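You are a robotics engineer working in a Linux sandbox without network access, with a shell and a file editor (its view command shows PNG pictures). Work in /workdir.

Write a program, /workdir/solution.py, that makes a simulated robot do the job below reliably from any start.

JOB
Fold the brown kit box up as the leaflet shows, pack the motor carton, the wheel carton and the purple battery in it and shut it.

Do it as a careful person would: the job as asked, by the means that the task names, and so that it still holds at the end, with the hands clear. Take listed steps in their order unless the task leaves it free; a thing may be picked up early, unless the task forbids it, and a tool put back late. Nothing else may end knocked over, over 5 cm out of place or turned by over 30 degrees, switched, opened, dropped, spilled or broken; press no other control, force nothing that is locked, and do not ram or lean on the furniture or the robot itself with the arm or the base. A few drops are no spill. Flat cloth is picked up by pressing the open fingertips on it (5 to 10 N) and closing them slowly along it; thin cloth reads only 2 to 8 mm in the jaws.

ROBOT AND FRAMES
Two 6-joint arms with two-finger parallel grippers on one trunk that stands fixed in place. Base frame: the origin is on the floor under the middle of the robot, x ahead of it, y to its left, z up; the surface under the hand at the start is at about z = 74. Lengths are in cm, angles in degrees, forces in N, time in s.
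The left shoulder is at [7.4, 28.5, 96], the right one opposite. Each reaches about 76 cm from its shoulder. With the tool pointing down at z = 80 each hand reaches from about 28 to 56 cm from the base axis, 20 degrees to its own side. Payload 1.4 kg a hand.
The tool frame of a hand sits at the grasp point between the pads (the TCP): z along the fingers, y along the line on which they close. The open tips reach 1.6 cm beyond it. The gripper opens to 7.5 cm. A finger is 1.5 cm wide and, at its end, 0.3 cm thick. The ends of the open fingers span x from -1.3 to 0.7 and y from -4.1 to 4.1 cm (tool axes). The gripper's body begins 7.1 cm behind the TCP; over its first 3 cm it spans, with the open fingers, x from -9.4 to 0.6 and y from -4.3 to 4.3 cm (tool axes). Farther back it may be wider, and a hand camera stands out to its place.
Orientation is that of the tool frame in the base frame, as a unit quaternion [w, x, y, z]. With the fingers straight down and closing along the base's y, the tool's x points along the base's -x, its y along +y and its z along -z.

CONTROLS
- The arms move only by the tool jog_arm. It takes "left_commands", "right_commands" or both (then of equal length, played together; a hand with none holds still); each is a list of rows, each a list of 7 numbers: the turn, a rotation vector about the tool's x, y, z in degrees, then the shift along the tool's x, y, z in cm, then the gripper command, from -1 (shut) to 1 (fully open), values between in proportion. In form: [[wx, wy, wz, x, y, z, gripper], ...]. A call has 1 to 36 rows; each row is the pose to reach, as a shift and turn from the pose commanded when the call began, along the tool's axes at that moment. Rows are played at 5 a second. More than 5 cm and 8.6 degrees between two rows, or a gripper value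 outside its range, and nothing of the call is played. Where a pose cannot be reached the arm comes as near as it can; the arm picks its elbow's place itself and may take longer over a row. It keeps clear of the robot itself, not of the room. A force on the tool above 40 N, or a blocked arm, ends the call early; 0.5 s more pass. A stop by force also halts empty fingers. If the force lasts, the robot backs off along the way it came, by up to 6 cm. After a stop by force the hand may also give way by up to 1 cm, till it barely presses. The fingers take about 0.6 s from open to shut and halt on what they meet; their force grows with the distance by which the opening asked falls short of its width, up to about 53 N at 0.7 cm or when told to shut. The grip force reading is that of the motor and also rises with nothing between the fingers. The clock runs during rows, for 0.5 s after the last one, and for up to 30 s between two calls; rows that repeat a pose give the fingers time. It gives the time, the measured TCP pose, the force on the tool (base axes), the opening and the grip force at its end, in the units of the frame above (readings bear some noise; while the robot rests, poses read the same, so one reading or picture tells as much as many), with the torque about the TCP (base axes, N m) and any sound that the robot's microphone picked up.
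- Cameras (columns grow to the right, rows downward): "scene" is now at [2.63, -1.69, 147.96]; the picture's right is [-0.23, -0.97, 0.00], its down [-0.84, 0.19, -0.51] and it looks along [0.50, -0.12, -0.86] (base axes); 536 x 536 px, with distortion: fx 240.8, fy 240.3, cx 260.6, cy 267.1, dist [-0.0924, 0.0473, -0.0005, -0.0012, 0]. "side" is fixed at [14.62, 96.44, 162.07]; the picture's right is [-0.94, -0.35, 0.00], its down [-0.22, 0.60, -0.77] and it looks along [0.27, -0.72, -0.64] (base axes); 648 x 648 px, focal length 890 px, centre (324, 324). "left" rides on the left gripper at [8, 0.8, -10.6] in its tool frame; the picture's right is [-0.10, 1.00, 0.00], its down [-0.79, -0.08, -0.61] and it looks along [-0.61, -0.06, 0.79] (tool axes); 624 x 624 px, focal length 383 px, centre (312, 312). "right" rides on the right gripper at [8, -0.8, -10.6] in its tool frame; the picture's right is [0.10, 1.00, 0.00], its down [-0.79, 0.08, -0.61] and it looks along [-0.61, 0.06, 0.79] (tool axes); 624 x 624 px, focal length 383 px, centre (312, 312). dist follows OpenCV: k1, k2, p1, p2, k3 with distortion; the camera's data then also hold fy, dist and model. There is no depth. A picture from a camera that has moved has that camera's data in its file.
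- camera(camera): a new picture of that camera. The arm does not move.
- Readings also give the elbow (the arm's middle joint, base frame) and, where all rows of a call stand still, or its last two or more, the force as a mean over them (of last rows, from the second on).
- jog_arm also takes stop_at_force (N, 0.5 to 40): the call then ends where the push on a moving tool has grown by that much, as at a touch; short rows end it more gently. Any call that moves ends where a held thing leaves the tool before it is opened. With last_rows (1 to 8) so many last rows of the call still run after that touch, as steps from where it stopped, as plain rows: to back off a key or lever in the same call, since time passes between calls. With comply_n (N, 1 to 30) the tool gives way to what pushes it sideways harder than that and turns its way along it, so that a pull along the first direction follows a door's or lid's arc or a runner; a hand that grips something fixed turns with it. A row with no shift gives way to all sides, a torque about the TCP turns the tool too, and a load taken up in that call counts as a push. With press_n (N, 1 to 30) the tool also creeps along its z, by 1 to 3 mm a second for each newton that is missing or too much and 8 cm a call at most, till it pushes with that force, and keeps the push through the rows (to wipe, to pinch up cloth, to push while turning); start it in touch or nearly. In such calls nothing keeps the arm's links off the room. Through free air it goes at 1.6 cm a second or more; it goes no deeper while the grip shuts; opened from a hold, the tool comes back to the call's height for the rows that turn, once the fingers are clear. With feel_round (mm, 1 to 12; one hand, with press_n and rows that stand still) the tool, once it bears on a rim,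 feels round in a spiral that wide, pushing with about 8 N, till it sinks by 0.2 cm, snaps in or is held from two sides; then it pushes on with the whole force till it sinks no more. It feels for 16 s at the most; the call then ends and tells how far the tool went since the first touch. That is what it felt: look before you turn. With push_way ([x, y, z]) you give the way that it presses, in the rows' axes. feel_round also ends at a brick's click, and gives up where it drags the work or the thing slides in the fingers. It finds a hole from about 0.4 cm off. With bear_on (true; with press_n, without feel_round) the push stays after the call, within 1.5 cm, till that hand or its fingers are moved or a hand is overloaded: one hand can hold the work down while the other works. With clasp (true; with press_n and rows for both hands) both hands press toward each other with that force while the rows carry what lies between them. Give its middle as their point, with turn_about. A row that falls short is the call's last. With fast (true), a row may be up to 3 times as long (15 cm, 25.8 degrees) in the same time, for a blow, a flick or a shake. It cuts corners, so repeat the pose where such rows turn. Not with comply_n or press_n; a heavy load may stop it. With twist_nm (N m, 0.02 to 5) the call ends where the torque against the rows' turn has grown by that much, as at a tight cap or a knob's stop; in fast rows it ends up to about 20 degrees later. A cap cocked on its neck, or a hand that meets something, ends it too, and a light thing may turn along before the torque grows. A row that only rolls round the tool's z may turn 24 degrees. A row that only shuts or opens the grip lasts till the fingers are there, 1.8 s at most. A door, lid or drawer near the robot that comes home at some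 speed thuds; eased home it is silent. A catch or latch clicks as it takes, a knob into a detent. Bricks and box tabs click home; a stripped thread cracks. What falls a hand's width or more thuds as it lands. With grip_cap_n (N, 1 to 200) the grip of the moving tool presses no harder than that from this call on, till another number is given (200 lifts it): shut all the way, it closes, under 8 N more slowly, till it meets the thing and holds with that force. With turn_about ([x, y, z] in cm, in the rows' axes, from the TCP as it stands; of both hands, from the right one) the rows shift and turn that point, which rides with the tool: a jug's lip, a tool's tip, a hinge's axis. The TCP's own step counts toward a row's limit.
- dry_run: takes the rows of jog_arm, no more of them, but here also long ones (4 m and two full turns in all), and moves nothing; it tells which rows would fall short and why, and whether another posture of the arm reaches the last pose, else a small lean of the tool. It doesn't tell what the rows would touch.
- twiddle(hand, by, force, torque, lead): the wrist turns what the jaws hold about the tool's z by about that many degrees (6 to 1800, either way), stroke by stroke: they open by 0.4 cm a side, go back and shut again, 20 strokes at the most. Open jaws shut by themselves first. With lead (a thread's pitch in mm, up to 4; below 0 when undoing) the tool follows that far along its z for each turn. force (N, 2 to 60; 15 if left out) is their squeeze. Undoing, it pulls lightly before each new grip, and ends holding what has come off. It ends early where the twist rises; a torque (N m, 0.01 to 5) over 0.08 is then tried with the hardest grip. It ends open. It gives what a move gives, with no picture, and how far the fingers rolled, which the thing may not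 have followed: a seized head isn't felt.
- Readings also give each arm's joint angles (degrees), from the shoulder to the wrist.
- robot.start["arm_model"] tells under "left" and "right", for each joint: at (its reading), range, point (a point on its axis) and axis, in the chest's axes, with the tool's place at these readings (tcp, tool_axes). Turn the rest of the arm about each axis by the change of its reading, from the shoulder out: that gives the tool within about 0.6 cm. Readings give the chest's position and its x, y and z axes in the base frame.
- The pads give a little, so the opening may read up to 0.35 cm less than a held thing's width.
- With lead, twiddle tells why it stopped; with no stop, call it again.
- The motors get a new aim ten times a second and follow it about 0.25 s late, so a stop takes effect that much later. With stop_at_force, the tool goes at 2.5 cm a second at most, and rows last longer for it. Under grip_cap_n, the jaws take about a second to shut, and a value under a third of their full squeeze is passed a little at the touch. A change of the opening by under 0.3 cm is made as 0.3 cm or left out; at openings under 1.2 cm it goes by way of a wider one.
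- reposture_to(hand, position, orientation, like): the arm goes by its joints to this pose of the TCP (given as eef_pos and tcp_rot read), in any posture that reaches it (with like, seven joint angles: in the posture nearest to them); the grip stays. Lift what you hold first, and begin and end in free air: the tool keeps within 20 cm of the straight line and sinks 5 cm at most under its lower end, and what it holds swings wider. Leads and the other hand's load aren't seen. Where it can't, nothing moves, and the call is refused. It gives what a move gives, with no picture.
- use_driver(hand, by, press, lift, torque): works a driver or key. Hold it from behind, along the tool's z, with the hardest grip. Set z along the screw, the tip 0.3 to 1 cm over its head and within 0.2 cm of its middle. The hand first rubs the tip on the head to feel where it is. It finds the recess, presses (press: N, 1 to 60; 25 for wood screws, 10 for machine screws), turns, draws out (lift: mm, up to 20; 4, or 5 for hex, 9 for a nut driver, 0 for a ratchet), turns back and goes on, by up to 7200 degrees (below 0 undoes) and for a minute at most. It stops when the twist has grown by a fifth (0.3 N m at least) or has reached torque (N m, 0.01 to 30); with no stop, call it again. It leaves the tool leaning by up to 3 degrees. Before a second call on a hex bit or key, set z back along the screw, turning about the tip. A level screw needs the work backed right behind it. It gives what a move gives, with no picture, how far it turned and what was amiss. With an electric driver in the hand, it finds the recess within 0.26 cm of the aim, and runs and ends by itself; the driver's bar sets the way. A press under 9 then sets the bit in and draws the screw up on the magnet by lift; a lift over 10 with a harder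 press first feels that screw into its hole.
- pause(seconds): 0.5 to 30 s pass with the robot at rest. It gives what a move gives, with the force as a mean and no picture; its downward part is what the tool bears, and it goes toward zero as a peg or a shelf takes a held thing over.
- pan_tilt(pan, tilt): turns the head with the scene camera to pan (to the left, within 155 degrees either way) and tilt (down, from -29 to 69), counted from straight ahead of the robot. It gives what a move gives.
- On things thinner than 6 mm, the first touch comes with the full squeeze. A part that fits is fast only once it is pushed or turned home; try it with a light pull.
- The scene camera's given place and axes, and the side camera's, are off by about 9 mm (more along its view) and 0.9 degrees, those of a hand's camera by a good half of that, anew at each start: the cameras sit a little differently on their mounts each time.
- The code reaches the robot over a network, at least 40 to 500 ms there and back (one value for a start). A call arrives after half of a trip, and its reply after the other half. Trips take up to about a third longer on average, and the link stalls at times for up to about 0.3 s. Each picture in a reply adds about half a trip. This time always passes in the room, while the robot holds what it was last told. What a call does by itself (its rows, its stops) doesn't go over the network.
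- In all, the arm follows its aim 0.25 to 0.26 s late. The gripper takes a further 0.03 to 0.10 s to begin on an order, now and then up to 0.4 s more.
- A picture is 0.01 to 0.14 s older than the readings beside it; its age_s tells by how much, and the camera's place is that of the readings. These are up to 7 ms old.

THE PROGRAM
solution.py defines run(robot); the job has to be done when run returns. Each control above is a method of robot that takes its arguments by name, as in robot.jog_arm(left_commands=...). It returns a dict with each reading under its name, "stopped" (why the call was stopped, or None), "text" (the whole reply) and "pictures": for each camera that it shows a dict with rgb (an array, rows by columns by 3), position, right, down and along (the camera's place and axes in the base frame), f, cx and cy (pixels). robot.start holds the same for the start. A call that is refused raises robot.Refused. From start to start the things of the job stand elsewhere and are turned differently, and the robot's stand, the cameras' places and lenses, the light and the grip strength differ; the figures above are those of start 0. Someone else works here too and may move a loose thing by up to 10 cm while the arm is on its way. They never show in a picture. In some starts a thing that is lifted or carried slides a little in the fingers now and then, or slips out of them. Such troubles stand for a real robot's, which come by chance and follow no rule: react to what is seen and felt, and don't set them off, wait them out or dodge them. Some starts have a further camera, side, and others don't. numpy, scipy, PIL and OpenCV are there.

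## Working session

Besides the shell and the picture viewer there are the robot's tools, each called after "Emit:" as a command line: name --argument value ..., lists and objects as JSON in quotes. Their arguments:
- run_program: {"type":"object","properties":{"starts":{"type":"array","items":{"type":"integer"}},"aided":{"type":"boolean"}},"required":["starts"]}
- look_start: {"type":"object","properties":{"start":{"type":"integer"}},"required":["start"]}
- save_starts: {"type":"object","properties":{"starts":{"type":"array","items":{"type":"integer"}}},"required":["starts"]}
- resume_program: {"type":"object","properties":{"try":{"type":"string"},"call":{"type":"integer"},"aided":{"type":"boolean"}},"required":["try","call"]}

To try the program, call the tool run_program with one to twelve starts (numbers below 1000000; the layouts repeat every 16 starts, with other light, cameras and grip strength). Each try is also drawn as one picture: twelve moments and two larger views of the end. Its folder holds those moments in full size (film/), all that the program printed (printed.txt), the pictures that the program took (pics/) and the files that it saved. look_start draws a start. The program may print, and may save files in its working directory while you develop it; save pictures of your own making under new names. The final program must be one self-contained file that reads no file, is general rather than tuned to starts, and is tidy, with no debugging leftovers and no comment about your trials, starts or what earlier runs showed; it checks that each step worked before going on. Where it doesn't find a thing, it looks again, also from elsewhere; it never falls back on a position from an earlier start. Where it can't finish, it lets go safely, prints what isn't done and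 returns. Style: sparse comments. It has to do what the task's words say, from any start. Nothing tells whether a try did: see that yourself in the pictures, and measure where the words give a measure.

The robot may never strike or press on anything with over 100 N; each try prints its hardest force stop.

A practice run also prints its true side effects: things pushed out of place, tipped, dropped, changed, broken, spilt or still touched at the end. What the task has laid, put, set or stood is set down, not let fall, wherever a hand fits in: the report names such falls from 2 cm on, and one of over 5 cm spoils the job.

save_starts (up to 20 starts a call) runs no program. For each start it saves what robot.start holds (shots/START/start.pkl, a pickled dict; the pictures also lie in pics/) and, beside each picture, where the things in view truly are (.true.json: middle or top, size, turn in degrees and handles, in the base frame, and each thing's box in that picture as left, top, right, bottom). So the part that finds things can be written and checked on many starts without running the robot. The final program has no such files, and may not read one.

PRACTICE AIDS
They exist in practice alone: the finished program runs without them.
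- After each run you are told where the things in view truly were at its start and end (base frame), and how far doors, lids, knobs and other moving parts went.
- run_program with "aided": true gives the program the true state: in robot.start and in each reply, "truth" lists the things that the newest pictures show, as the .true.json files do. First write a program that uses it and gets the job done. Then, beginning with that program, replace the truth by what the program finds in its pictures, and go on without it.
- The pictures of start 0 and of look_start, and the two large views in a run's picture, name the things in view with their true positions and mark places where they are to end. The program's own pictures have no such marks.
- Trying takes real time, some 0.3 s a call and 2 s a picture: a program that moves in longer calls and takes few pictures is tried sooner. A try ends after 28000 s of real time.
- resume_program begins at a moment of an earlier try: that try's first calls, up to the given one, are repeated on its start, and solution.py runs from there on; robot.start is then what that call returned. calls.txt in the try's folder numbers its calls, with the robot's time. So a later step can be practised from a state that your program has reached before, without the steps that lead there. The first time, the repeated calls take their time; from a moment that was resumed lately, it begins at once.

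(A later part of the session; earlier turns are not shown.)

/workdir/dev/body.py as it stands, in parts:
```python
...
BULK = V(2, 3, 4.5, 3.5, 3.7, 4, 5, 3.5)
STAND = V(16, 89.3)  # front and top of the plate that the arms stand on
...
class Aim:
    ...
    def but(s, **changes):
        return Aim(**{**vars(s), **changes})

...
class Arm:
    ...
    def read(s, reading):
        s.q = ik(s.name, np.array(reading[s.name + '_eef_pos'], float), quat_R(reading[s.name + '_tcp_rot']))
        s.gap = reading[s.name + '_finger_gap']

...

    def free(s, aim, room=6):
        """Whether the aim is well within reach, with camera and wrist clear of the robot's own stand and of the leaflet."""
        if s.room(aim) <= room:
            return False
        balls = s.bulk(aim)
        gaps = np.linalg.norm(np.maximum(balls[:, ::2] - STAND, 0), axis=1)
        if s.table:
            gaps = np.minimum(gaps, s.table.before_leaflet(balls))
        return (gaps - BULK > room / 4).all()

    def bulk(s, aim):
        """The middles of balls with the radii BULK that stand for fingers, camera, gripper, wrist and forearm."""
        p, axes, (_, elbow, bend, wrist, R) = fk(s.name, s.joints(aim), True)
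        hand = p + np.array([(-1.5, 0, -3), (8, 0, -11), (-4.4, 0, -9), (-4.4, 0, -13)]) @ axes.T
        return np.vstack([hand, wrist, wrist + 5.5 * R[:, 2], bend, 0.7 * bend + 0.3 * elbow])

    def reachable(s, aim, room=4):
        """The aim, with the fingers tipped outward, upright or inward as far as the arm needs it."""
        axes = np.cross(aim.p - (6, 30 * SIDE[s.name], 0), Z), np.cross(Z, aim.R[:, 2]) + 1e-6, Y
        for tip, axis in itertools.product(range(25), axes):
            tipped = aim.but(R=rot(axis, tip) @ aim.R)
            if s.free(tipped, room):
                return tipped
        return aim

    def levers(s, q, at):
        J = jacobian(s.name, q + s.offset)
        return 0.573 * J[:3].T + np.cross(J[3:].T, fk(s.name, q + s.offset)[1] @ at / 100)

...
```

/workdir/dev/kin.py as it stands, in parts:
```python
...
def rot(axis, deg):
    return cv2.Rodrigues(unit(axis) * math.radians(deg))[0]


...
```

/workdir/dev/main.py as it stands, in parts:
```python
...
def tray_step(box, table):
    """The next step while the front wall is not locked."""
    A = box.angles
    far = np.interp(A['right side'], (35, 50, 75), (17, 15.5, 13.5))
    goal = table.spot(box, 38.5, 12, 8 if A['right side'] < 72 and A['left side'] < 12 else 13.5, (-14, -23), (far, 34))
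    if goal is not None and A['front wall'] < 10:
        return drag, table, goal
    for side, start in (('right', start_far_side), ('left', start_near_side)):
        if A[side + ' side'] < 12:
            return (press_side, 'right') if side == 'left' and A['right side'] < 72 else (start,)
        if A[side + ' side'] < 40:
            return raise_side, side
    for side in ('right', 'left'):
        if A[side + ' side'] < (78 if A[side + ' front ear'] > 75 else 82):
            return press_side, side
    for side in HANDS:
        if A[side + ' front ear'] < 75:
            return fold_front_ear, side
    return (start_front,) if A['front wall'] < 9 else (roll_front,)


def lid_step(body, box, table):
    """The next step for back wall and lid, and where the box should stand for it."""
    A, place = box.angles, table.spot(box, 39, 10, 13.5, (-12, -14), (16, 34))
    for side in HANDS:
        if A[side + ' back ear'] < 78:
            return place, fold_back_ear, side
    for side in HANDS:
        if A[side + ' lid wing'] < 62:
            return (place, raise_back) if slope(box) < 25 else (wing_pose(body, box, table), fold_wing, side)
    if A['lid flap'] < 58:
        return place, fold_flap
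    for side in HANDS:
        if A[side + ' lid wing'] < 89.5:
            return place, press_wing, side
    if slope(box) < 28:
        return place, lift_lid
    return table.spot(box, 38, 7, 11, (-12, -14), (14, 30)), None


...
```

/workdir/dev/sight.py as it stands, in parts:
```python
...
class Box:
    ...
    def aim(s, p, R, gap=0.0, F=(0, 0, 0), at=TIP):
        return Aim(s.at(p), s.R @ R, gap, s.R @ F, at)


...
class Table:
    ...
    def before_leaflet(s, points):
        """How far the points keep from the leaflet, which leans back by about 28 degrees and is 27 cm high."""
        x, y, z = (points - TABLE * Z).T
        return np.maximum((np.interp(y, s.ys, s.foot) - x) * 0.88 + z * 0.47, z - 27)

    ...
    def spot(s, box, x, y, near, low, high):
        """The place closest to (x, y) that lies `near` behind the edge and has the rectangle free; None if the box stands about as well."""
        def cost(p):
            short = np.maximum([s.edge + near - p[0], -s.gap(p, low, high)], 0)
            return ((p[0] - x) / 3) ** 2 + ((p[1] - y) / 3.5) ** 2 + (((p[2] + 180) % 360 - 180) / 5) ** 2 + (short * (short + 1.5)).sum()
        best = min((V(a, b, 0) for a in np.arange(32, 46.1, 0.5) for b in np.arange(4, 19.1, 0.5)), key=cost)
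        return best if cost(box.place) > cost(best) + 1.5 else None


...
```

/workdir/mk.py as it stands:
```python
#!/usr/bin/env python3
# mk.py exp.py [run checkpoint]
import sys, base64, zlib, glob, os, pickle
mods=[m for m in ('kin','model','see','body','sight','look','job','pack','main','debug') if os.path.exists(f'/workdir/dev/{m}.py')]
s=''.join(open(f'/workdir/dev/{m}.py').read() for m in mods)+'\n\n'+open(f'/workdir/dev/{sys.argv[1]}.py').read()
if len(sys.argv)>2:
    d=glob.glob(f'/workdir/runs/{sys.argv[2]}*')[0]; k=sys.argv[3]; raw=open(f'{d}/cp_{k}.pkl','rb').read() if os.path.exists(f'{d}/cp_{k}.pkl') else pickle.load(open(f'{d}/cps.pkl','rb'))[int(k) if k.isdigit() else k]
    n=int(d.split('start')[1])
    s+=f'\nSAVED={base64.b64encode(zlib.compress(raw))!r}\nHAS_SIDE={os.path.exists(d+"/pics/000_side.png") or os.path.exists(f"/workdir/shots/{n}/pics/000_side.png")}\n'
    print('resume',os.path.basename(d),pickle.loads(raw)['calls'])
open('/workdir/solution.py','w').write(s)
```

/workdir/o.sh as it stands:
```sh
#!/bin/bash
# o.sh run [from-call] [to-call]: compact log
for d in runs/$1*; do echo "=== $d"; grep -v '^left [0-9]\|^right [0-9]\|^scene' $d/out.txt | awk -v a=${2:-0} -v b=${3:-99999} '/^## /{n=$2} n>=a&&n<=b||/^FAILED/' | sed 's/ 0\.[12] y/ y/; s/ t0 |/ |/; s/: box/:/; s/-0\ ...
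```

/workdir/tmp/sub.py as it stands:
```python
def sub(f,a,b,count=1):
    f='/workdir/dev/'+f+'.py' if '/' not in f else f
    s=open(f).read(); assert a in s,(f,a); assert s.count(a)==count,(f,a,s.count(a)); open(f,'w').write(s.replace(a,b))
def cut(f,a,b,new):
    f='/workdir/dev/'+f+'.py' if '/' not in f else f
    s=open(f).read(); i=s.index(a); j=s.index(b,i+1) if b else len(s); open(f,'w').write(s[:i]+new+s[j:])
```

View /workdir/tmp/all_scene.png

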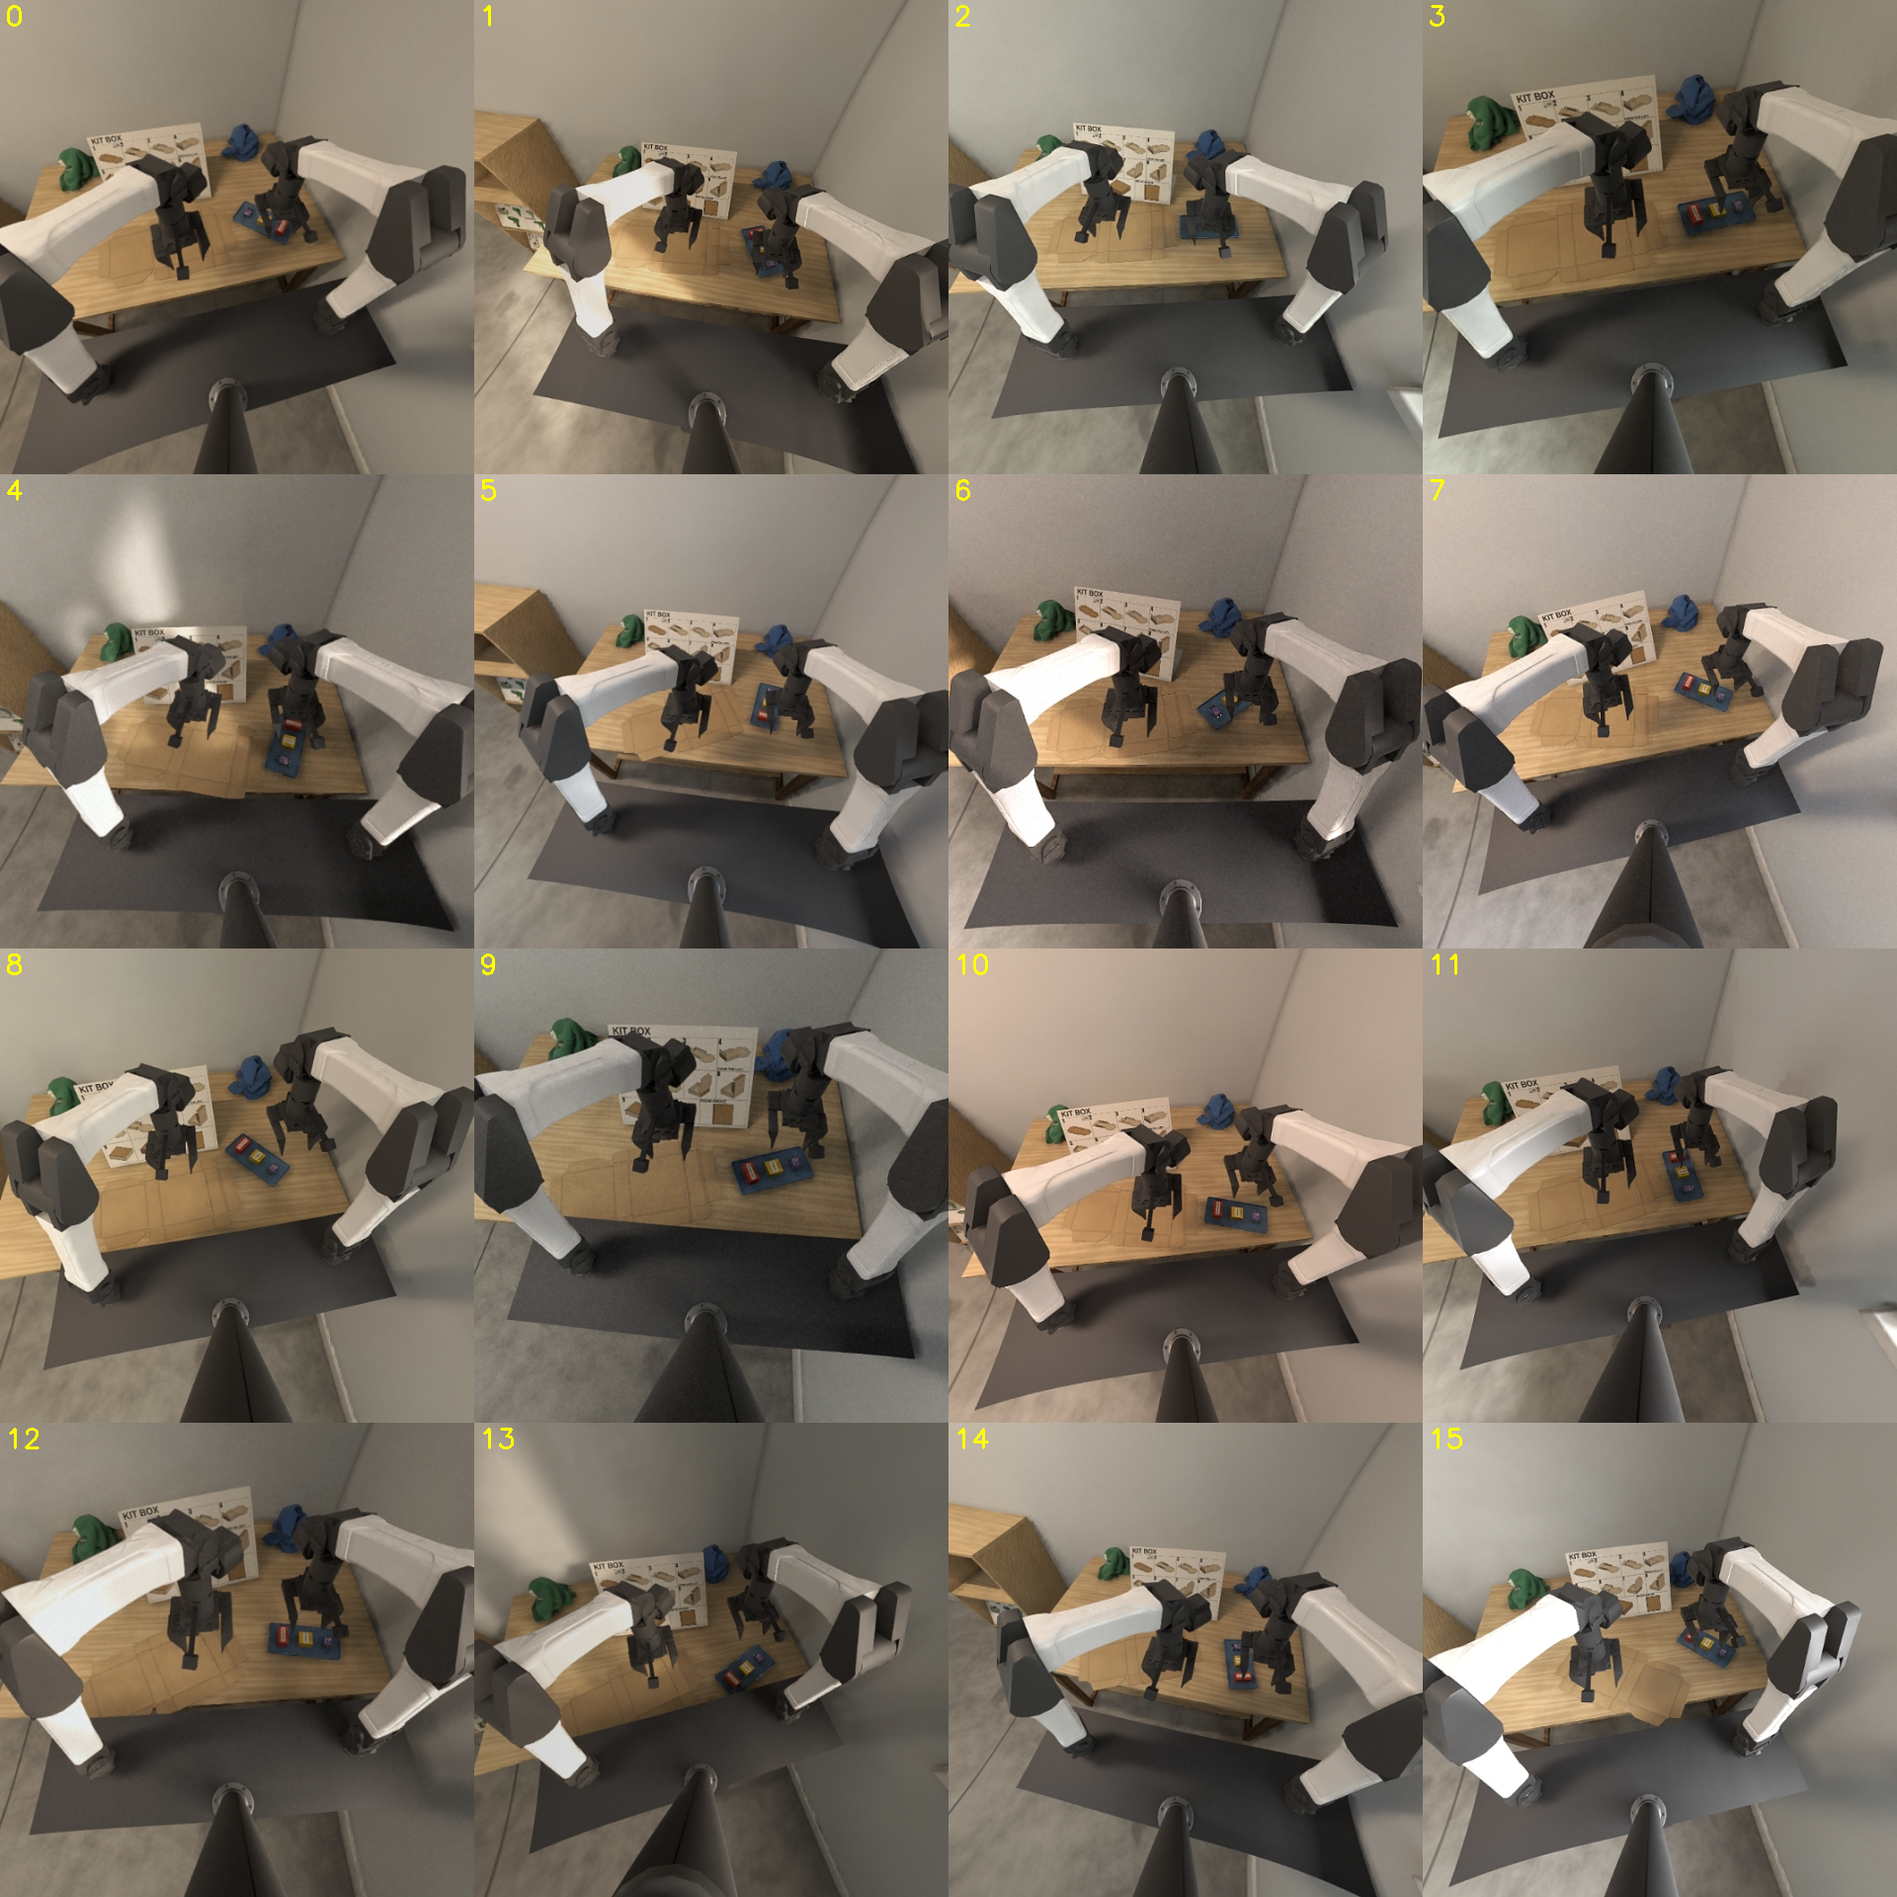

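```bash
cd /workdir; cat > tmp/p1.py <<'E'
exec(open('/workdir/tmp/sub.py').read())
cut('body','    def free(s, aim, room=6):','    def bulk(s, aim):','''    def margin(s, aim):
        """The room in the joints, or less if camera or wrist come near the robot's own stand or the leaflet."""
        room = s.room(aim)
        if room < 1:
            return room - 50
        balls = s.bulk(aim)
        gaps = np.linalg.norm(np.maximum(balls[:, ::2] - STAND, 0), axis=1)
        if s.table:
            gaps = np.minimum(gaps, s.table.before_leaflet(balls))
        return min(room, 4 * (gaps - BULK).min())

    def free(s, aim, room=6):
        return s.margin(aim) > room

''')
cut('body','        for tip, axis in itertools.product(range(25), axes):','    def levers','''        best = -50, aim
        for tip, axis in itertools.product(range(25), axes):
            tipped = aim.but(R=rot(axis, tip) @ aim.R)
            margin = s.margin(tipped)
            if margin > room:
                return tipped
            if margin - tip / 8 > best[0]:
                best = margin - tip / 8, tipped
        return best[1]

''')
cut('main','    far = np.interp(','    if goal is not None and','''    far, front = np.interp(A['right side'], (35, 50, 75), (17, 15.5, 13.2)), 20 if min(A['left side'], A['right side']) < 72 else 22.5
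    goal = table.spot(box, 38.5, 12, 8 if A['right side'] < 72 and A['left side'] < 12 else 13.5, (-14, -front), (far, 34))
''')
sub('main',"(-12, -14), (16, 34))","(-12, -14), (14, 34))")
sub('sight',"cost(best) + 1.5","cost(best) + 1.2")
E
python3 tmp/p1.py; ./mk.py e54; for n in 9 8 13; do python3 dev/mock.py $n | cut -c1-150; grep '^##.*\(drag\|slide\)' tmp/out.txt; done
```

```text
["FAILED there is no room to turn the box ['exp:1833', 'proceed:1641', 'next_step:1619']\n"] 440
  near drag/drag:1063: arms/sent/plate/table/joint/endlag/items [12.2 12.4  0.5 12.6 10.9 -1.9  8.9]
  near drag/drag:1064: arms/sent/plate/table/joint/endlag/items [21.  21.2 -0.1  5.1 40.1 -8.2 11.3]
  near drag/drag:1067: arms/sent/plate/table/joint/endlag/items [21.  20.8  0.8  5.6 46.  -1.7 11.3]
  near start far side/start_far_side:1104: arms/sent/plate/table/joint/endlag/items [  6.2   6.3   0.5   4.   16.6 -12.7  19.6]
  near start far side/start_far_side:1112: arms/sent/plate/table/joint/endlag/items [  5.8   0.4   1.2   4.   23.8 -12.7  25.2]
  near start far side/start_far_side:1115: arms/sent/plate/table/joint/endlag/items [ 6.   5.   0.7  4.6 16.3 -1.6 25.2]
  near start near side/start_near_side:1184: arms/sent/plate/table/joint/endlag/items [  4.    9.9   0.8   5.8  34.1 -15.4  12.8]
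  near start near side/start_near_side:1186: arms/sent/plate/table/joint/endlag/items [  4.    9.9   0.8   5.8  35.  -15.4  12.8]
  near start near side/start_near_side:1187: arms/sent/plate/table/joint/endlag/items [10.2 11.1  0.8  5.8 35.  -0.9 12.8]
  near start near side/start_near_side:1188: arms/sent/plate/table/joint/endlag/items [14.  13.7  0.8  8.1 34.1 -1.2 15.1]
  near start near side/let_go:1170: arms/sent/plate/table/joint/endlag/items [14.  13.7  0.8  8.1 30.6 -1.7 15.1]
  near press side left/press_side:1206:left arms/sent/plate/table/joint/endlag/items [ 8.8  9.   0.8  2.7 17.1 -5.8 15.6]
  near start front/start_front:1250: arms/sent/plate/table/joint/endlag/items [ 13.7  14.   13.8   3.1  26.8 -12.1  -0.1]
  near start front/start_front:1252: arms/sent/plate/table/joint/endlag/items [  3.8   7.9  13.2   3.1  24.4 -17.   -0.1]
  near start front/start_front:1254: arms/sent/plate/table/joint/endlag/items [  3.8   7.9  13.2   3.1  24.4 -17.   -0.1]
  near start front/start_front:1255: arms/sent/plate/table/joint/endlag/items [ 8.8  9.2 13.5  3.1 35.9 -0.7 -0.1]
## 2 drag [34. 16.  0.]
## 26 drag [36.5 16.   0. ]
## 78 drag [37.5 18.5  0. ]
## 139 slide 37.0 10.5 0.0 0.0
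["FAILED there is no room to turn the box ['exp:1833', 'proceed:1641', 'next_step:1619']\n"] 441
  near drag/drag:1063: arms/sent/plate/table/joint/endlag/items [12.1 12.   0.5 12.6 11.4 -1.9 11. ]
  near drag/drag:1064: arms/sent/plate/table/joint/endlag/items [20.7 20.7 -1.   5.5 36.2 -7.5 16.6]
  near drag/drag:1067: arms/sent/plate/table/joint/endlag/items [21.3 21.1  0.5  5.5 37.7 -1.7 18.4]
  near start far side/start_far_side:1104: arms/sent/plate/table/joint/endlag/items [  4.3   4.2   0.5   4.   20.6 -10.8  27.1]
  near start far side/start_far_side:1107: arms/sent/plate/table/joint/endlag/items [  5.8   0.2   1.    4.   30.3 -10.8  34.5]
  near start far side/start_far_side:1112: arms/sent/plate/table/joint/endlag/items [  3.7  -1.5   1.    4.   30.3 -10.8  34.5]
  near start far side/start_far_side:1115: arms/sent/plate/table/joint/endlag/items [ 7.6  7.3  0.6  5.  23.4 -1.7 34.5]
  near raise side right/raise_side:1138:right arms/sent/plate/table/joint/endlag/items [  3.5   5.2   0.8   2.7  43.  -13.   22. ]
  near start near side/start_near_side:1181: arms/sent/plate/table/joint/endlag/items [10.3 10.3  0.5  8.1 24.1 -1.5 24.1]
  near start near side/start_near_side:1182: arms/sent/plate/table/joint/endlag/items [14.4 14.7  0.1  5.9 40.8 -9.1 22.4]
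  near start near side/start_near_side:1184: arms/sent/plate/table/joint/endlag/items [  3.7   8.8  -0.2   5.9  39.  -14.3  22.4]
  near start near side/start_near_side:1186: arms/sent/plate/table/joint/endlag/items [  3.7   8.8  -0.2   5.9  39.  -14.3  22.4]
  near start near side/start_near_side:1187: arms/sent/plate/table/joint/endlag/items [ 9.5 10.1 -0.   5.9 42.7 -0.9 22.3]
  near raise side left/raise_side:1136:left arms/sent/plate/table/joint/endlag/items [ 7.6  8.  -0.   2.7 24.2 -6.8 21.1]
  near raise side left/raise_side:1140:left arms/sent/plate/table/joint/endlag/items [ 7.8  6.5  0.7  2.7 39.4 -2.4 19.6]
  near raise side left/raise_side:1141:left arms/sent/plate/table/joint/endlag/items [10.4  9.6  0.7  2.7 39.4 -2.  21.3]
  near press side left/press_side:1206:left arms/sent/plate/table/joint/endlag/items [ 8.3  8.7  0.6  2.7 22.3 -6.5 23.9]
  near press side left/press_side:1211:left arms/sent/plate/table/joint/endlag/items [ 7.5  7.4  0.9  2.7 38.4 -1.6 21.7]
## 2 drag [32. 12.  0.]
## 26 drag [34.5 12.   0. ]
## 78 drag [35.5 13.5  0. ]
## 139 slide 35.0 10.0 0.0 0.0
["FAILED there is no room to turn the box ['exp:1833', 'proceed:1641', 'next_step:1619']\n"] 433
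  near drag/drag:1063: arms/sent/plate/table/joint/endlag/items [12.4 12.4  0.2 12.6 11.5 -1.9 14.6]
  near drag/drag:1064: arms/sent/plate/table/joint/endlag/items [21.1 21.  -0.   5.1 36.3 -7.4 16.7]
  near start far side/start_far_side:1104: arms/sent/plate/table/joint/endlag/items [  6.1   6.2   0.7   3.6  21.5 -12.9  22.6]
  near start far side/start_far_side:1115: arms/sent/plate/table/joint/endlag/items [ 7.1  6.1  0.9  3.6 18.4 -1.8 26.8]
  near press side left/press_side:1206:left arms/sent/plate/table/joint/endlag/items [ 8.3  8.7  1.   2.7 21.1 -6.7 15. ]
## 2 drag [35. 12.  0.]
## 34 drag [38.5 12.   0. ]
## 54 drag [37.5 12.   0. ]
```

```bash
cd /workdir; for n in 11 0 3; do python3 dev/mock.py $n | cut -c1-150; grep '^##.*\(drag\|slide\)' tmp/out.txt; done
```

```text
mock ok 722
## 2 drag [38.5 12.   0. ]
## 150 slide 40.0 6.0 52.0 15.0
## 171 slide 39.0 10.0 0.0 0.0
mock ok 741
## 2 drag [38.5 12.   0. ]
## 34 drag [39.5 12.   0. ]
## 156 slide 40.0 6.0 52.0 15.0
## 177 slide 39.5 10.0 0.0 0.0
mock ok 693
## 144 slide 40.0 6.0 52.0 15.0
## 165 slide 39.0 10.0 0.0 0.0
```

Emit:
run_program --starts '[11,0,3]' --aided true

```text
start 11: the program ran to its end; ended at 706 s after 393 calls; force stops 0; side effects: none; picture: runs/107_start11/film.png
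truly, at the start (base frame, cm): brown kit box middle [38.7, 5.2, 74.1], turned 9.0 degrees; motor carton middle [48.6, -21.8, 75.9], turned -85.0 degrees; brown kit box inside top [38.7, 5.4, 74.3], turned 9.0 degrees; wheel carton middle [41.2, -22.2, 75.6], turned -85.0 degrees; purple battery middle [33.7, -22.6, 75.2], turned -90.0 degrees; blue parts tray middle [41.2, -22.2, 74.6], turned -87.0 degrees; brown kit box inner wall middle [41.3, -11.1, 74.1], turned to 0.0 degrees (shut 90.0, open 0.0); brown kit box left side middle [27.3, 3.4, 74.1], turned to 0.0 degrees (shut 90.0, open 0.0); brown kit box left front ear middle [29.0, -7.7, 74.1], turned to -0.0 degrees (shut 90.0, open 0.0); brown kit box wall top middle [40.9, -8.4, 74.1], turned to -0.0 degrees (shut 90.0, open 0.0); brown kit box front wall middle [40.4, -5.7, 74.1], turned to -0.0 degrees (shut 90.0, open 0.0); brown kit box left back ear middle [25.6, 14.3, 74.1], turned to 0.0 degrees (shut 90.0, open 0.0); brown kit box back wall middle [37.0, 16.2, 74.1], turned to -0.0 degrees (shut 90.0, open 0.0); brown kit box right front ear middle [51.9, -4.1, 74.1], turned to -0.0 degrees (shut 90.0, open 0.0); brown kit box left lid wing middle [24.9, 25.3, 74.1], turned to 0.0 degrees (shut 90.0, open 0.0); brown kit box right side middle [50.1, 7.0, 74.1], turned to 0.0 degrees (shut 90.0, open 0.0)
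truly, at the end (base frame, cm): brown kit box middle [39.2, 11.9, 74.1], turned 2.0 degrees; motor carton middle [48.6, -21.8, 75.9], turned -85.0 degrees; brown kit box inside top [39.2, 12.1, 74.3], turned 2.0 degrees; wheel carton middle [41.2, -22.2, 75.6], turned -85.0 degrees; purple battery middle [33.7, -22.6, 75.2], turned -90.0 degrees; brown kit box left front ear middle [29.4, 0.3, 76.3], turned to 0.0 degrees (shut 90.0, open 0.0); brown kit box left back ear middle [28.6, 22.6, 76.3], turned to -0.1 degrees (shut 90.0, open 0.0); brown kit box left lid wing middle [27.8, 33.5, 74.2], turned to 1.3 degrees (shut 90.0, open 0.0); brown kit box wall top middle [39.7, -1.9, 74.2], turned to 0.3 degrees (shut 90.0, open 0.0); brown kit box inner wall middle [39.8, -4.6, 74.2], turned to -0.0 degrees (shut 90.0, open 0.0); brown kit box lid middle [38.4, 33.5, 74.2], turned to -0.1 degrees (shut 90.0, open 0.0); brown kit box front wall middle [39.6, 0.9, 74.2], turned to 0.4 degrees (shut 90.0, open 0.0); brown kit box back wall middle [38.7, 23.0, 74.2], turned to 0.1 degrees (shut 90.0, open 0.0); brown kit box left side middle [29.0, 11.6, 76.3], turned to 64.7 degrees (shut 90.0, open 0.0); brown kit box lid flap middle [38.0, 43.6, 74.2], turned to 0.4 degrees (shut 90.0, open 0.0); brown kit box right front ear middle [50.6, 1.7, 76.5], turned to -38.6 degrees (shut 90.0, open 0.0)
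truly, parts that move: brown kit box inner wall turns from 90 (shut) to 0 (open) degrees: 0 at the start, 0 to 0 on the way, -0 at the end; brown kit box left side turns from 90 (shut) to 0 (open) degrees: 0 at the start, 0 to 101.5 on the way, 64.7 at the end; brown kit box left front ear turns from 90 (shut) to 0 (open) degrees: -0 at the start, -0 to 5.9 on the way, 0 at the end; brown kit box wall top turns from 90 (shut) to 0 (open) degrees: -0 at the start, -0 to 0.4 on the way, 0.3 at the end; brown kit box front wall turns from 90 (shut) to 0 (open) degrees: -0 at the start, -0 to 4.1 on the way, 0.4 at the end; brown kit box left back ear turns from 90 (shut) to 0 (open) degrees: 0 at the start, -0.1 to 0.6 on the way, -0.1 at the end; brown kit box back wall turns from 90 (shut) to 0 (open) degrees: -0 at the start, -7.6 to 4 on the way, 0.1 at the end; brown kit box right front ear turns from 90 (shut) to 0 (open) degrees: -0 at the start, -72.2 to -0 on the way, -38.6 at the end

start 0: the program ran to its end; ended at 729 s after 391 calls; force stops 0; side effects: none; picture: runs/107_start0/film.png
truly, at the start (base frame, cm): brown kit box middle [47.5, 4.8, 74.1], turned 3.0 degrees; motor carton middle [43.5, -32.7, 75.9], turned 139.0 degrees; brown kit box inside top [47.5, 5.0, 74.3], turned 3.0 degrees; wheel carton middle [48.7, -27.3, 75.6], turned 139.0 degrees; purple battery middle [53.9, -21.9, 75.2], turned 134.0 degrees; brown kit box left side middle [35.9, 4.3, 74.1], turned to 0.0 degrees (shut 90.0, open 0.0); brown kit box left front ear middle [36.5, -6.9, 74.1], turned to -0.0 degrees (shut 90.0, open 0.0); brown kit box left back ear middle [35.5, 15.3, 74.1], turned to 0.0 degrees (shut 90.0, open 0.0); blue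 parts tray middle [48.7, -27.3, 74.6], turned 137.0 degrees; brown kit box inner wall middle [48.2, -11.7, 74.1], turned to 0.0 degrees (shut 90.0, open 0.0); brown kit box wall top middle [48.1, -9.0, 74.1], turned to -0.0 degrees (shut 90.0, open 0.0); brown kit box front wall middle [48.0, -6.2, 74.1], turned to -0.0 degrees (shut 90.0, open 0.0); brown kit box back wall middle [47.0, 15.9, 74.1], turned to -0.0 degrees (shut 90.0, open 0.0); brown kit box left lid wing middle [36.0, 26.3, 74.1], turned to 0.0 degrees (shut 90.0, open 0.0); brown kit box lid middle [46.5, 26.4, 74.1], turned to 0.0 degrees (shut 90.0, open 0.0); brown kit box right side middle [59.0, 5.3, 74.1], turned to 0.0 degrees (shut 90.0, open 0.0)
truly, at the end (base frame, cm): brown kit box middle [39.7, 11.2, 74.1], turned -1.0 degrees; motor carton middle [43.5, -32.7, 75.9], turned 139.0 degrees; brown kit box inside top [39.7, 11.4, 74.3], turned -1.0 degrees; wheel carton middle [48.7, -27.3, 75.6], turned 139.0 degrees; purple battery middle [53.9, -21.9, 75.2], turned 134.0 degrees; brown kit box left front ear middle [29.3, 0.1, 76.3], turned to 0.6 degrees (shut 90.0, open 0.0); brown kit box left back ear middle [29.6, 22.4, 76.3], turned to 0.2 degrees (shut 90.0, open 0.0); brown kit box left lid wing middle [29.4, 33.3, 74.2], turned to 1.3 degrees (shut 90.0, open 0.0); brown kit box wall top middle [39.6, -2.6, 74.2], turned to 0.5 degrees (shut 90.0, open 0.0); brown kit box inner wall middle [39.5, -5.3, 74.2], turned to 0.0 degrees (shut 90.0, open 0.0); brown kit box lid middle [40.0, 32.9, 74.2], turned to -0.0 degrees (shut 90.0, open 0.0); brown kit box front wall middle [39.6, 0.2, 74.2], turned to 0.2 degrees (shut 90.0, open 0.0); brown kit box back wall middle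 [39.9, 22.3, 74.2], turned to 0.0 degrees (shut 90.0, open 0.0); brown kit box left side middle [29.4, 11.4, 76.3], turned to 61.1 degrees (shut 90.0, open 0.0); brown kit box lid flap middle [40.1, 43.0, 74.2], turned to 0.4 degrees (shut 90.0, open 0.0); brown kit box right front ear middle [50.6, 0.4, 76.5], turned to -36.9 degrees (shut 90.0, open 0.0)
truly, parts that move: brown kit box left side turns from 90 (shut) to 0 (open) degrees: 0 at the start, 0 to 82.2 on the way, 61.1 at the end; brown kit box left front ear turns from 90 (shut) to 0 (open) degrees: -0 at the start, -0 to 2.8 on the way, 0.6 at the end; brown kit box left back ear turns from 90 (shut) to 0 (open) degrees: 0 at the start, 0 to 0.3 on the way, 0.2 at the end; brown kit box inner wall turns from 90 (shut) to 0 (open) degrees: 0 at the start, 0 to 0 on the way, 0 at the end; brown kit box wall top turns from 90 (shut) to 0 (open) degrees: -0 at the start, -0 to 0.6 on the way, 0.5 at the end; brown kit box front wall turns from 90 (shut) to 0 (open) degrees: -0 at the start, -0 to 2.9 on the way, 0.2 at the end; brown kit box back wall turns from 90 (shut) to 0 (open) degrees: -0 at the start, -7.7 to 3.7 on the way, 0 at the end; brown kit box left lid wing turns from 90 (shut) to 0 (open) degrees: 0 at the start, 0 to 1.4 on the way, 1.3 at the end

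start 3: the program ran to its end; ended at 635 s after 311 calls; force stops 0; side effects: none; picture: runs/107_start3/film.png
truly, at the start (base frame, cm): brown kit box middle [38.3, 10.3, 74.1], turned 4.0 degrees; motor carton middle [39.7, -20.1, 75.9], turned 8.0 degrees; brown kit box inside top [38.3, 10.5, 74.3], turned 4.0 degrees; wheel carton middle [40.4, -27.6, 75.6], turned 8.0 degrees; purple battery middle [41.2, -35.0, 75.2], turned 3.0 degrees; brown kit box left front ear middle [27.5, -1.6, 74.1], turned to -0.0 degrees (shut 90.0, open 0.0); brown kit box left side middle [26.8, 9.6, 74.1], turned to 0.0 degrees (shut 90.0, open 0.0); blue parts tray middle [40.4, -27.6, 74.6], turned 6.0 degrees; brown kit box front wall middle [39.0, -0.7, 74.1], turned to -0.0 degrees (shut 90.0, open 0.0); brown kit box wall top middle [39.1, -3.5, 74.1], turned to -0.0 degrees (shut 90.0, open 0.0); brown kit box inner wall middle [39.3, -6.1, 74.1], turned to 0.0 degrees (shut 90.0, open 0.0); brown kit box left back ear middle [26.1, 20.6, 74.1], turned to 0.0 degrees (shut 90.0, open 0.0); brown kit box back wall middle [37.6, 21.4, 74.1], turned to -0.0 degrees (shut 90.0, open 0.0); brown kit box right front ear middle [50.5, -0.2, 74.1], turned to -0.0 degrees (shut 90.0, open 0.0); brown kit box right side middle [49.8, 11.1, 74.1], turned to 0.0 degrees (shut 90.0, open 0.0); brown kit box left lid wing middle [26.4, 31.6, 74.1], turned to 0.0 degrees (shut 90.0, open 0.0)
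truly, at the end (base frame, cm): brown kit box middle [38.1, 12.9, 74.1], turned 5.0 degrees; motor carton middle [39.7, -20.1, 75.9], turned 8.0 degrees; brown kit box inside top [38.0, 13.0, 74.3], turned 5.0 degrees; wheel carton middle [40.4, -27.6, 75.6], turned 8.0 degrees; purple battery middle [41.2, -35.0, 75.2], turned 3.0 degrees; brown kit box left front ear middle [28.9, 0.7, 76.3], turned to 0.5 degrees (shut 90.0, open 0.0); brown kit box left back ear middle [26.8, 22.9, 76.3], turned to 0.2 degrees (shut 90.0, open 0.0); brown kit box left lid wing middle [25.5, 33.7, 74.3], turned to 4.2 degrees (shut 90.0, open 0.0); brown kit box lid middle [36.0, 34.4, 74.1], turned to -0.0 degrees (shut 90.0, open 0.0); brown kit box wall top middle [39.3, -0.9, 74.2], turned to 0.4 degrees (shut 90.0, open 0.0); brown kit box inner wall middle [39.6, -3.6, 74.2], turned to 0.2 degrees (shut 90.0, open 0.0); brown kit box front wall middle [39.1, 1.8, 74.2], turned to 0.2 degrees (shut 90.0, open 0.0); brown kit box back wall middle [37.0, 23.9, 74.1], turned to 0.0 degrees (shut 90.0, open 0.0); brown kit box left side middle [27.8, 11.9, 76.3], turned to 61.6 degrees (shut 90.0, open 0.0); brown kit box lid flap middle [35.1, 44.4, 74.2], turned to 0.5 degrees (shut 90.0, open 0.0); brown kit box right back ear middle [47.9, 24.3, 76.5], turned to -36.9 degrees (shut 90.0, open 0.0)
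truly, parts that move: brown kit box left front ear turns from 90 (shut) to 0 (open) degrees: -0 at the start, -0 to 6.2 on the way, 0.5 at the end; brown kit box left side turns from 90 (shut) to 0 (open) degrees: 0 at the start, 0 to 85.9 on the way, 61.6 at the end; brown kit box front wall turns from 90 (shut) to 0 (open) degrees: -0 at the start, -0 to 4.4 on the way, 0.2 at the end; brown kit box wall top turns from 90 (shut) to 0 (open) degrees: -0 at the start, -0 to 0.5 on the way, 0.4 at the end; brown kit box inner wall turns from 90 (shut) to 0 (open) degrees: 0 at the start, 0 to 0.2 on the way, 0.2 at the end; brown kit box left back ear turns from 90 (shut) to 0 (open) degrees: 0 at the start, 0 to 0.2 on the way, 0.2 at the end; brown kit box back wall turns from 90 (shut) to 0 (open) degrees: -0 at the start, -7.9 to 4 on the way, 0 at the end; brown kit box right front ear turns from 90 (shut) to 0 (open) degrees: -0 at the start, -64.3 to -0 on the way, -37.6 at the end
```

```bash
cd /workdir; ./o.sh 107_start11 | grep -v 'seen\|landed\|again' | head -90
```

```text
=== runs/107_start11
edge 20.5 foot [200.  200.  200.   61.   60.5  59.5  59.   58.5  62.5] [array([-0.3, -0.4,  1. ,  0.6, -2. , -0.2]), array([-0.7,  0.3,  0.6,  2.2,  0.9,  2.2])]
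gauge [-0.94 -0.33 -0.57]
## 30 drag [38.5 12.   0. ]
[32 87s] dragged: 0.7 -1.4 y1 |  | l -3.8,24.0,0.4 e 0.2,0,0.1 F 0,-0,-9 g 0/39 | r -3.5,-5.9,0.5 e 0.5,0.1,0.2 F -0,0,-8 g 0/41
[41 97s] look: 0.7 -1.4 y1 | 
## 41 start far side
[44 108s] ear: -0.2 0 y-0 | RBE 13 | l 12.6,10.2,3.3 e -0.7,0,-0.7 F 0,-0,-1 g 5.0/0
[46 116s] start: -0.3 0 y-0 | RS 19 RBE 36 | l 12.4,10.1,4.6 e -0.4,-0.3,0.3 F 1,1,-0 g 5.0/0
[56 125s] look: -0.2 0.1 y-0 | RS 19 RBE 36
## 56 raise side right
[59 138s] sweep: -0.2 0 y-0 | RS 83 RBE 36 | l 9.8,2.3,4.3 e 1.2,-0.2,0.7 F -1,0,-0 g 2.4/1
[69 148s] look: -0.2 0.1 y-0 | RS 39 RBE 36
## 69 raise side right
[72 160s] sweep: -0.8 0.6 y3 | RS 78 RBE 36 | l 9.7,3.1,3.7 e 1.0,0.6,0.1 F -1,-1,1 g 2.4/1
[82 170s] look: -0.8 0.7 y3 | RS 52 RBE 36
## 82 drag [38.5 12.   0. ]
[84 180s] dragged: 0.3 -0.3 y2 | RS 52 | l -4.4,23.8,0.4 e -0.4,-0.2,0.1 F 0,0,-8 g 0/41 | r -3.7,-6.2,0.5 e 0.3,-0.2,0.2 F -0,2,-12 g 0/36
[93 190s] look: 0.3 -0.3 y2 | RS 52 RBE 36
## 93 press side right
[96 203s] over: -0.4 0.1 0.4 y1 t2 | BW -8 RS 104 RBE 34 | l 8.8,2.3,3.3 e 2.8,0.3,1.2 F -4,-2,-6 g 0/41
[106 213s] look: -1.0 0.3 y2 | RS 59 RBE 34
## 106 press side right
[110 227s] over: -0.7 0.3 0.4 y3 t2 | BW -7 RS 104 RBE 32 | l 8.3,2.8,3.0 e 2.3,0.8,0.9 F -5,-2,-6 g 0/41
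[120 237s] look: -1.0 0.3 y3 | RS 60 RBE 32
## 120 drag [38.5 12.   0. ]
[122 248s] dragged: -0.4 0 y2 | RS 60 | l -4.3,23.9,0.4 e -0.3,-0.1,0.1 F 0,-1,-9 g 0/39 | r -4.1,-6.0,0.5 e -0.1,0,0.2 F 0,1,-11 g 0/39
[131 258s] look: -0.4 0 y2 | RS 60 RBE 32
## 131 press side right
[134 272s] over: -1.2 0.6 0.4 y5 t2 | BW -7 RS 105 RBE 29 | l 7.8,3.2,2.3 e 1.8,1.2,0.2 F -5,-2,-4 g 0/40
[144 282s] look: -1.3 0.6 y5 | RS 62 RBE 29
## 144 drag [38.5 12.   0. ]
[146 293s] dragged: -0.5 0.1 y2 | RS 62 | l -4.2,24.0,0.4 e -0.2,0,0.1 F 0,-1,-9 g 0/37 | r -4.2,-6.0,0.5 e -0.2,0,0.2 F 0,1,-9 g 0/41
[155 303s] look: -0.5 0.1 y2 | RS 62 RBE 29
## 155 press side right
   !! 158 stopped in row 19 (left hand): the arm was blocked (hand on something outside)
press side right: stopped in row 19 (left hand): the arm was blocked (hand on something outside)
[169 323s] look: -6.3 0.4 y7 | RS 64 RBE 27
## 169 drag [38.5 12.   0. ]
[171 335s] dragged: -1.0 0.5 y3 | RS 63 RBE 28 | l 0.1,18.5,0.3 e 0.1,0.5,0 F 0,-1,-8 g 0/37 | r -3.8,-5.9,0.5 e 0.2,0.1,0.2 F 0,1,-8 g 0/38
[180 345s] look: -1.0 0.5 y3 | RS 63 RBE 28
## 180 press side right
   !! 183 stopped in row 19 (left hand): the arm was blocked
press side right: stopped in row 19 (left hand): the arm was blocked
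[193 364s] look: -6.8 0.5 y7 | RS 65 RBE 27
## 193 drag [38.5 12.   0. ]
[195 376s] dragged: -1.6 0.5 y4 | RS 65 RBE 28 | l 0.3,18.5,0.3 e 0.3,0.5,0 F -0,-1,-7 g 0/37 | r -3.9,-6.1,0.5 e 0.1,-0.1,0.2 F 0,1,-10 g 0/40
[204 386s] look: -1.6 0.5 y4 | RS 65 RBE 28
## 204 press side right
   !! 207 stopped in row 20 (left hand): the arm was blocked (hand on something outside)
press side right: stopped in row 20 (left hand): the arm was blocked (hand on something outside)
[217 406s] look: -7.5 0.6 y13 | RS 77 RFE -9 RBE -4
## 217 drag [38.5 12.   0. ]
[219 418s] dragged: -1.7 0.7 y6 | RS 77 RFE -9 RBE -4 | l 4.4,18.7,0.3 e 0.4,0.7,0 F -0,-1,-8 g 0/39 | r -3.9,-6.0,0.5 e 0.1,0,0.2 F 0,1,-9 g 0/36
[228 428s] look: -1.7 0.7 y6 | RS 77 RFE -9 RBE -4
## 228 drag [38.5 12.   0. ]
[230 439s] dragged: -0.3 0.2 y1 | RS 77 RFE -9 | l -3.6,24.2,0.4 e 0.4,0.2,0.1 F -0,-1,-9 g 0/38 | r -4.1,-6.1,0.5 e -0.1,-0.1,0.2 F 0,1,-8 g 0/39
[239 449s] look: -0.3 0.2 y1 | RS 77 RFE -9 RBE -4
## 239 start near side
[243 457s] pinched: -0.4 0 y-0 | RS 90 RFE -9 | l 8.9,7.9,2.2 e -0.3,0,-0.2 F -0,0,-1 g 0.2/52
[246 467s] tilted: -6.0 -0.5 9.3 y-8 t66 | BW 4 LID 12 LS 63 LFE 4 RS 49 RBE 3 | l -3.0,6.9,20.0 e 0.9,-1.0,0.5 F -1,2,1 g 0.2/53 | r -11.3,-2.9,1.2 e -0.4,0.1,0.9 F 1,1,-19 g 0/40
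[249 474s] down: -0.5 -0.3 0.4 y-0 t2 | LS 28 RS 90 | l 8.9,7.7,2.6 e -0.3,-0.2,0.2 F 0,0,-0 g 0.2/53 | r -12.8,-6.0,5.3 e 0.1,-0.1,0 F -1,-0,2 g 0/41
[258 483s] look: -0.4 -0.3 y-0 | LS 28 RS 77 RFE -9
## 258 raise side left
[261 495s] sweep: -0.2 0.1 y0 | LS 102 RS 77 RFE -9 | r -8.6,-2.4,3.8 e 0.1,0.1,0.2 F -0,-0,-0 g 2.4/0
[271 504s] look: -0.2 0.1 y0 | LS 65 RS 77 RFE -9
## 271 press side right
[274 517s] over: -0.3 0 y0 | LS 65 RS 158 RFE -72 RBE -72 | l 4.8,2.4,2.3 e -1.2,0.4,0.2 F -1,-1,-5 g 0/41
[284 527s] look: -0.3 0 y0 | LS 65 RS 89 RFE -39 RBE -38
## 284 press side left
[287 539s] over: -0.2 0 y-0 | LS 65 RS 90 RBE -38 | r -5.3,-3.0,1.2 e 0.7,-1.0,-1.0 F 1,1,-2 g 0/41
[297 549s] look: -0.2 0 y-0 | LS 58 RS 89 RFE -39 RBE -38
## 297 press side left
[300 562s] over: -0.2 0 y-0 | LS 65 RS 90 RBE -38 | r -5.1,-3.5,0.8 e 0.9,-1.5,-1.3 F -0,1,-1 g 0/37
[310 572s] look: -0.2 0 y-0 | LS 58 RS 89 RFE -39 RBE -38
## 310 press side left
[313 585s] over: -0.2 0 y-0 | LS 65 RS 90 RBE -38 | r -4.9,-3.5,0.9 e 1.1,-1.5,-1.2 F -0,0,-1 g 0/40
[323 595s] look: -0.2 0 y-0 | LS 58 RS 89 RFE -39 RBE -38
## 323 press side left
[327 610s] over: -0.2 0 y-0 | LS 65 RS 89 RBE -38 | r -4.7,-3.7,0.9 e 1.3,-1.7,-1.2 F -0,1,-1 g 0/39
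[337 620s] look: -0.2 0 y-0 | LS 59 RS 89 RFE -39 RBE -38
## 337 press side left
   !! 340 stopped in row 19 (left hand): the arm was blocked (hand on something outside)
press side left: stopped in row 19 (left hand): the arm was blocked (hand on something outside)
[351 641s] look: 0 -0.1 y-0 | LS 65 RS 89 RFE -39 RBE -38
## 351 press side left
   !! 354 stopped in row 19 (left hand): the arm was blocked (hand on something outside)
press side left: stopped in row 19 (left hand): the arm was blocked (hand on something outside)
[365 663s] look: 0.3 0.1 y-0 | LS 65 RS 89 RFE -39 RBE -38
## 365 press side left
```

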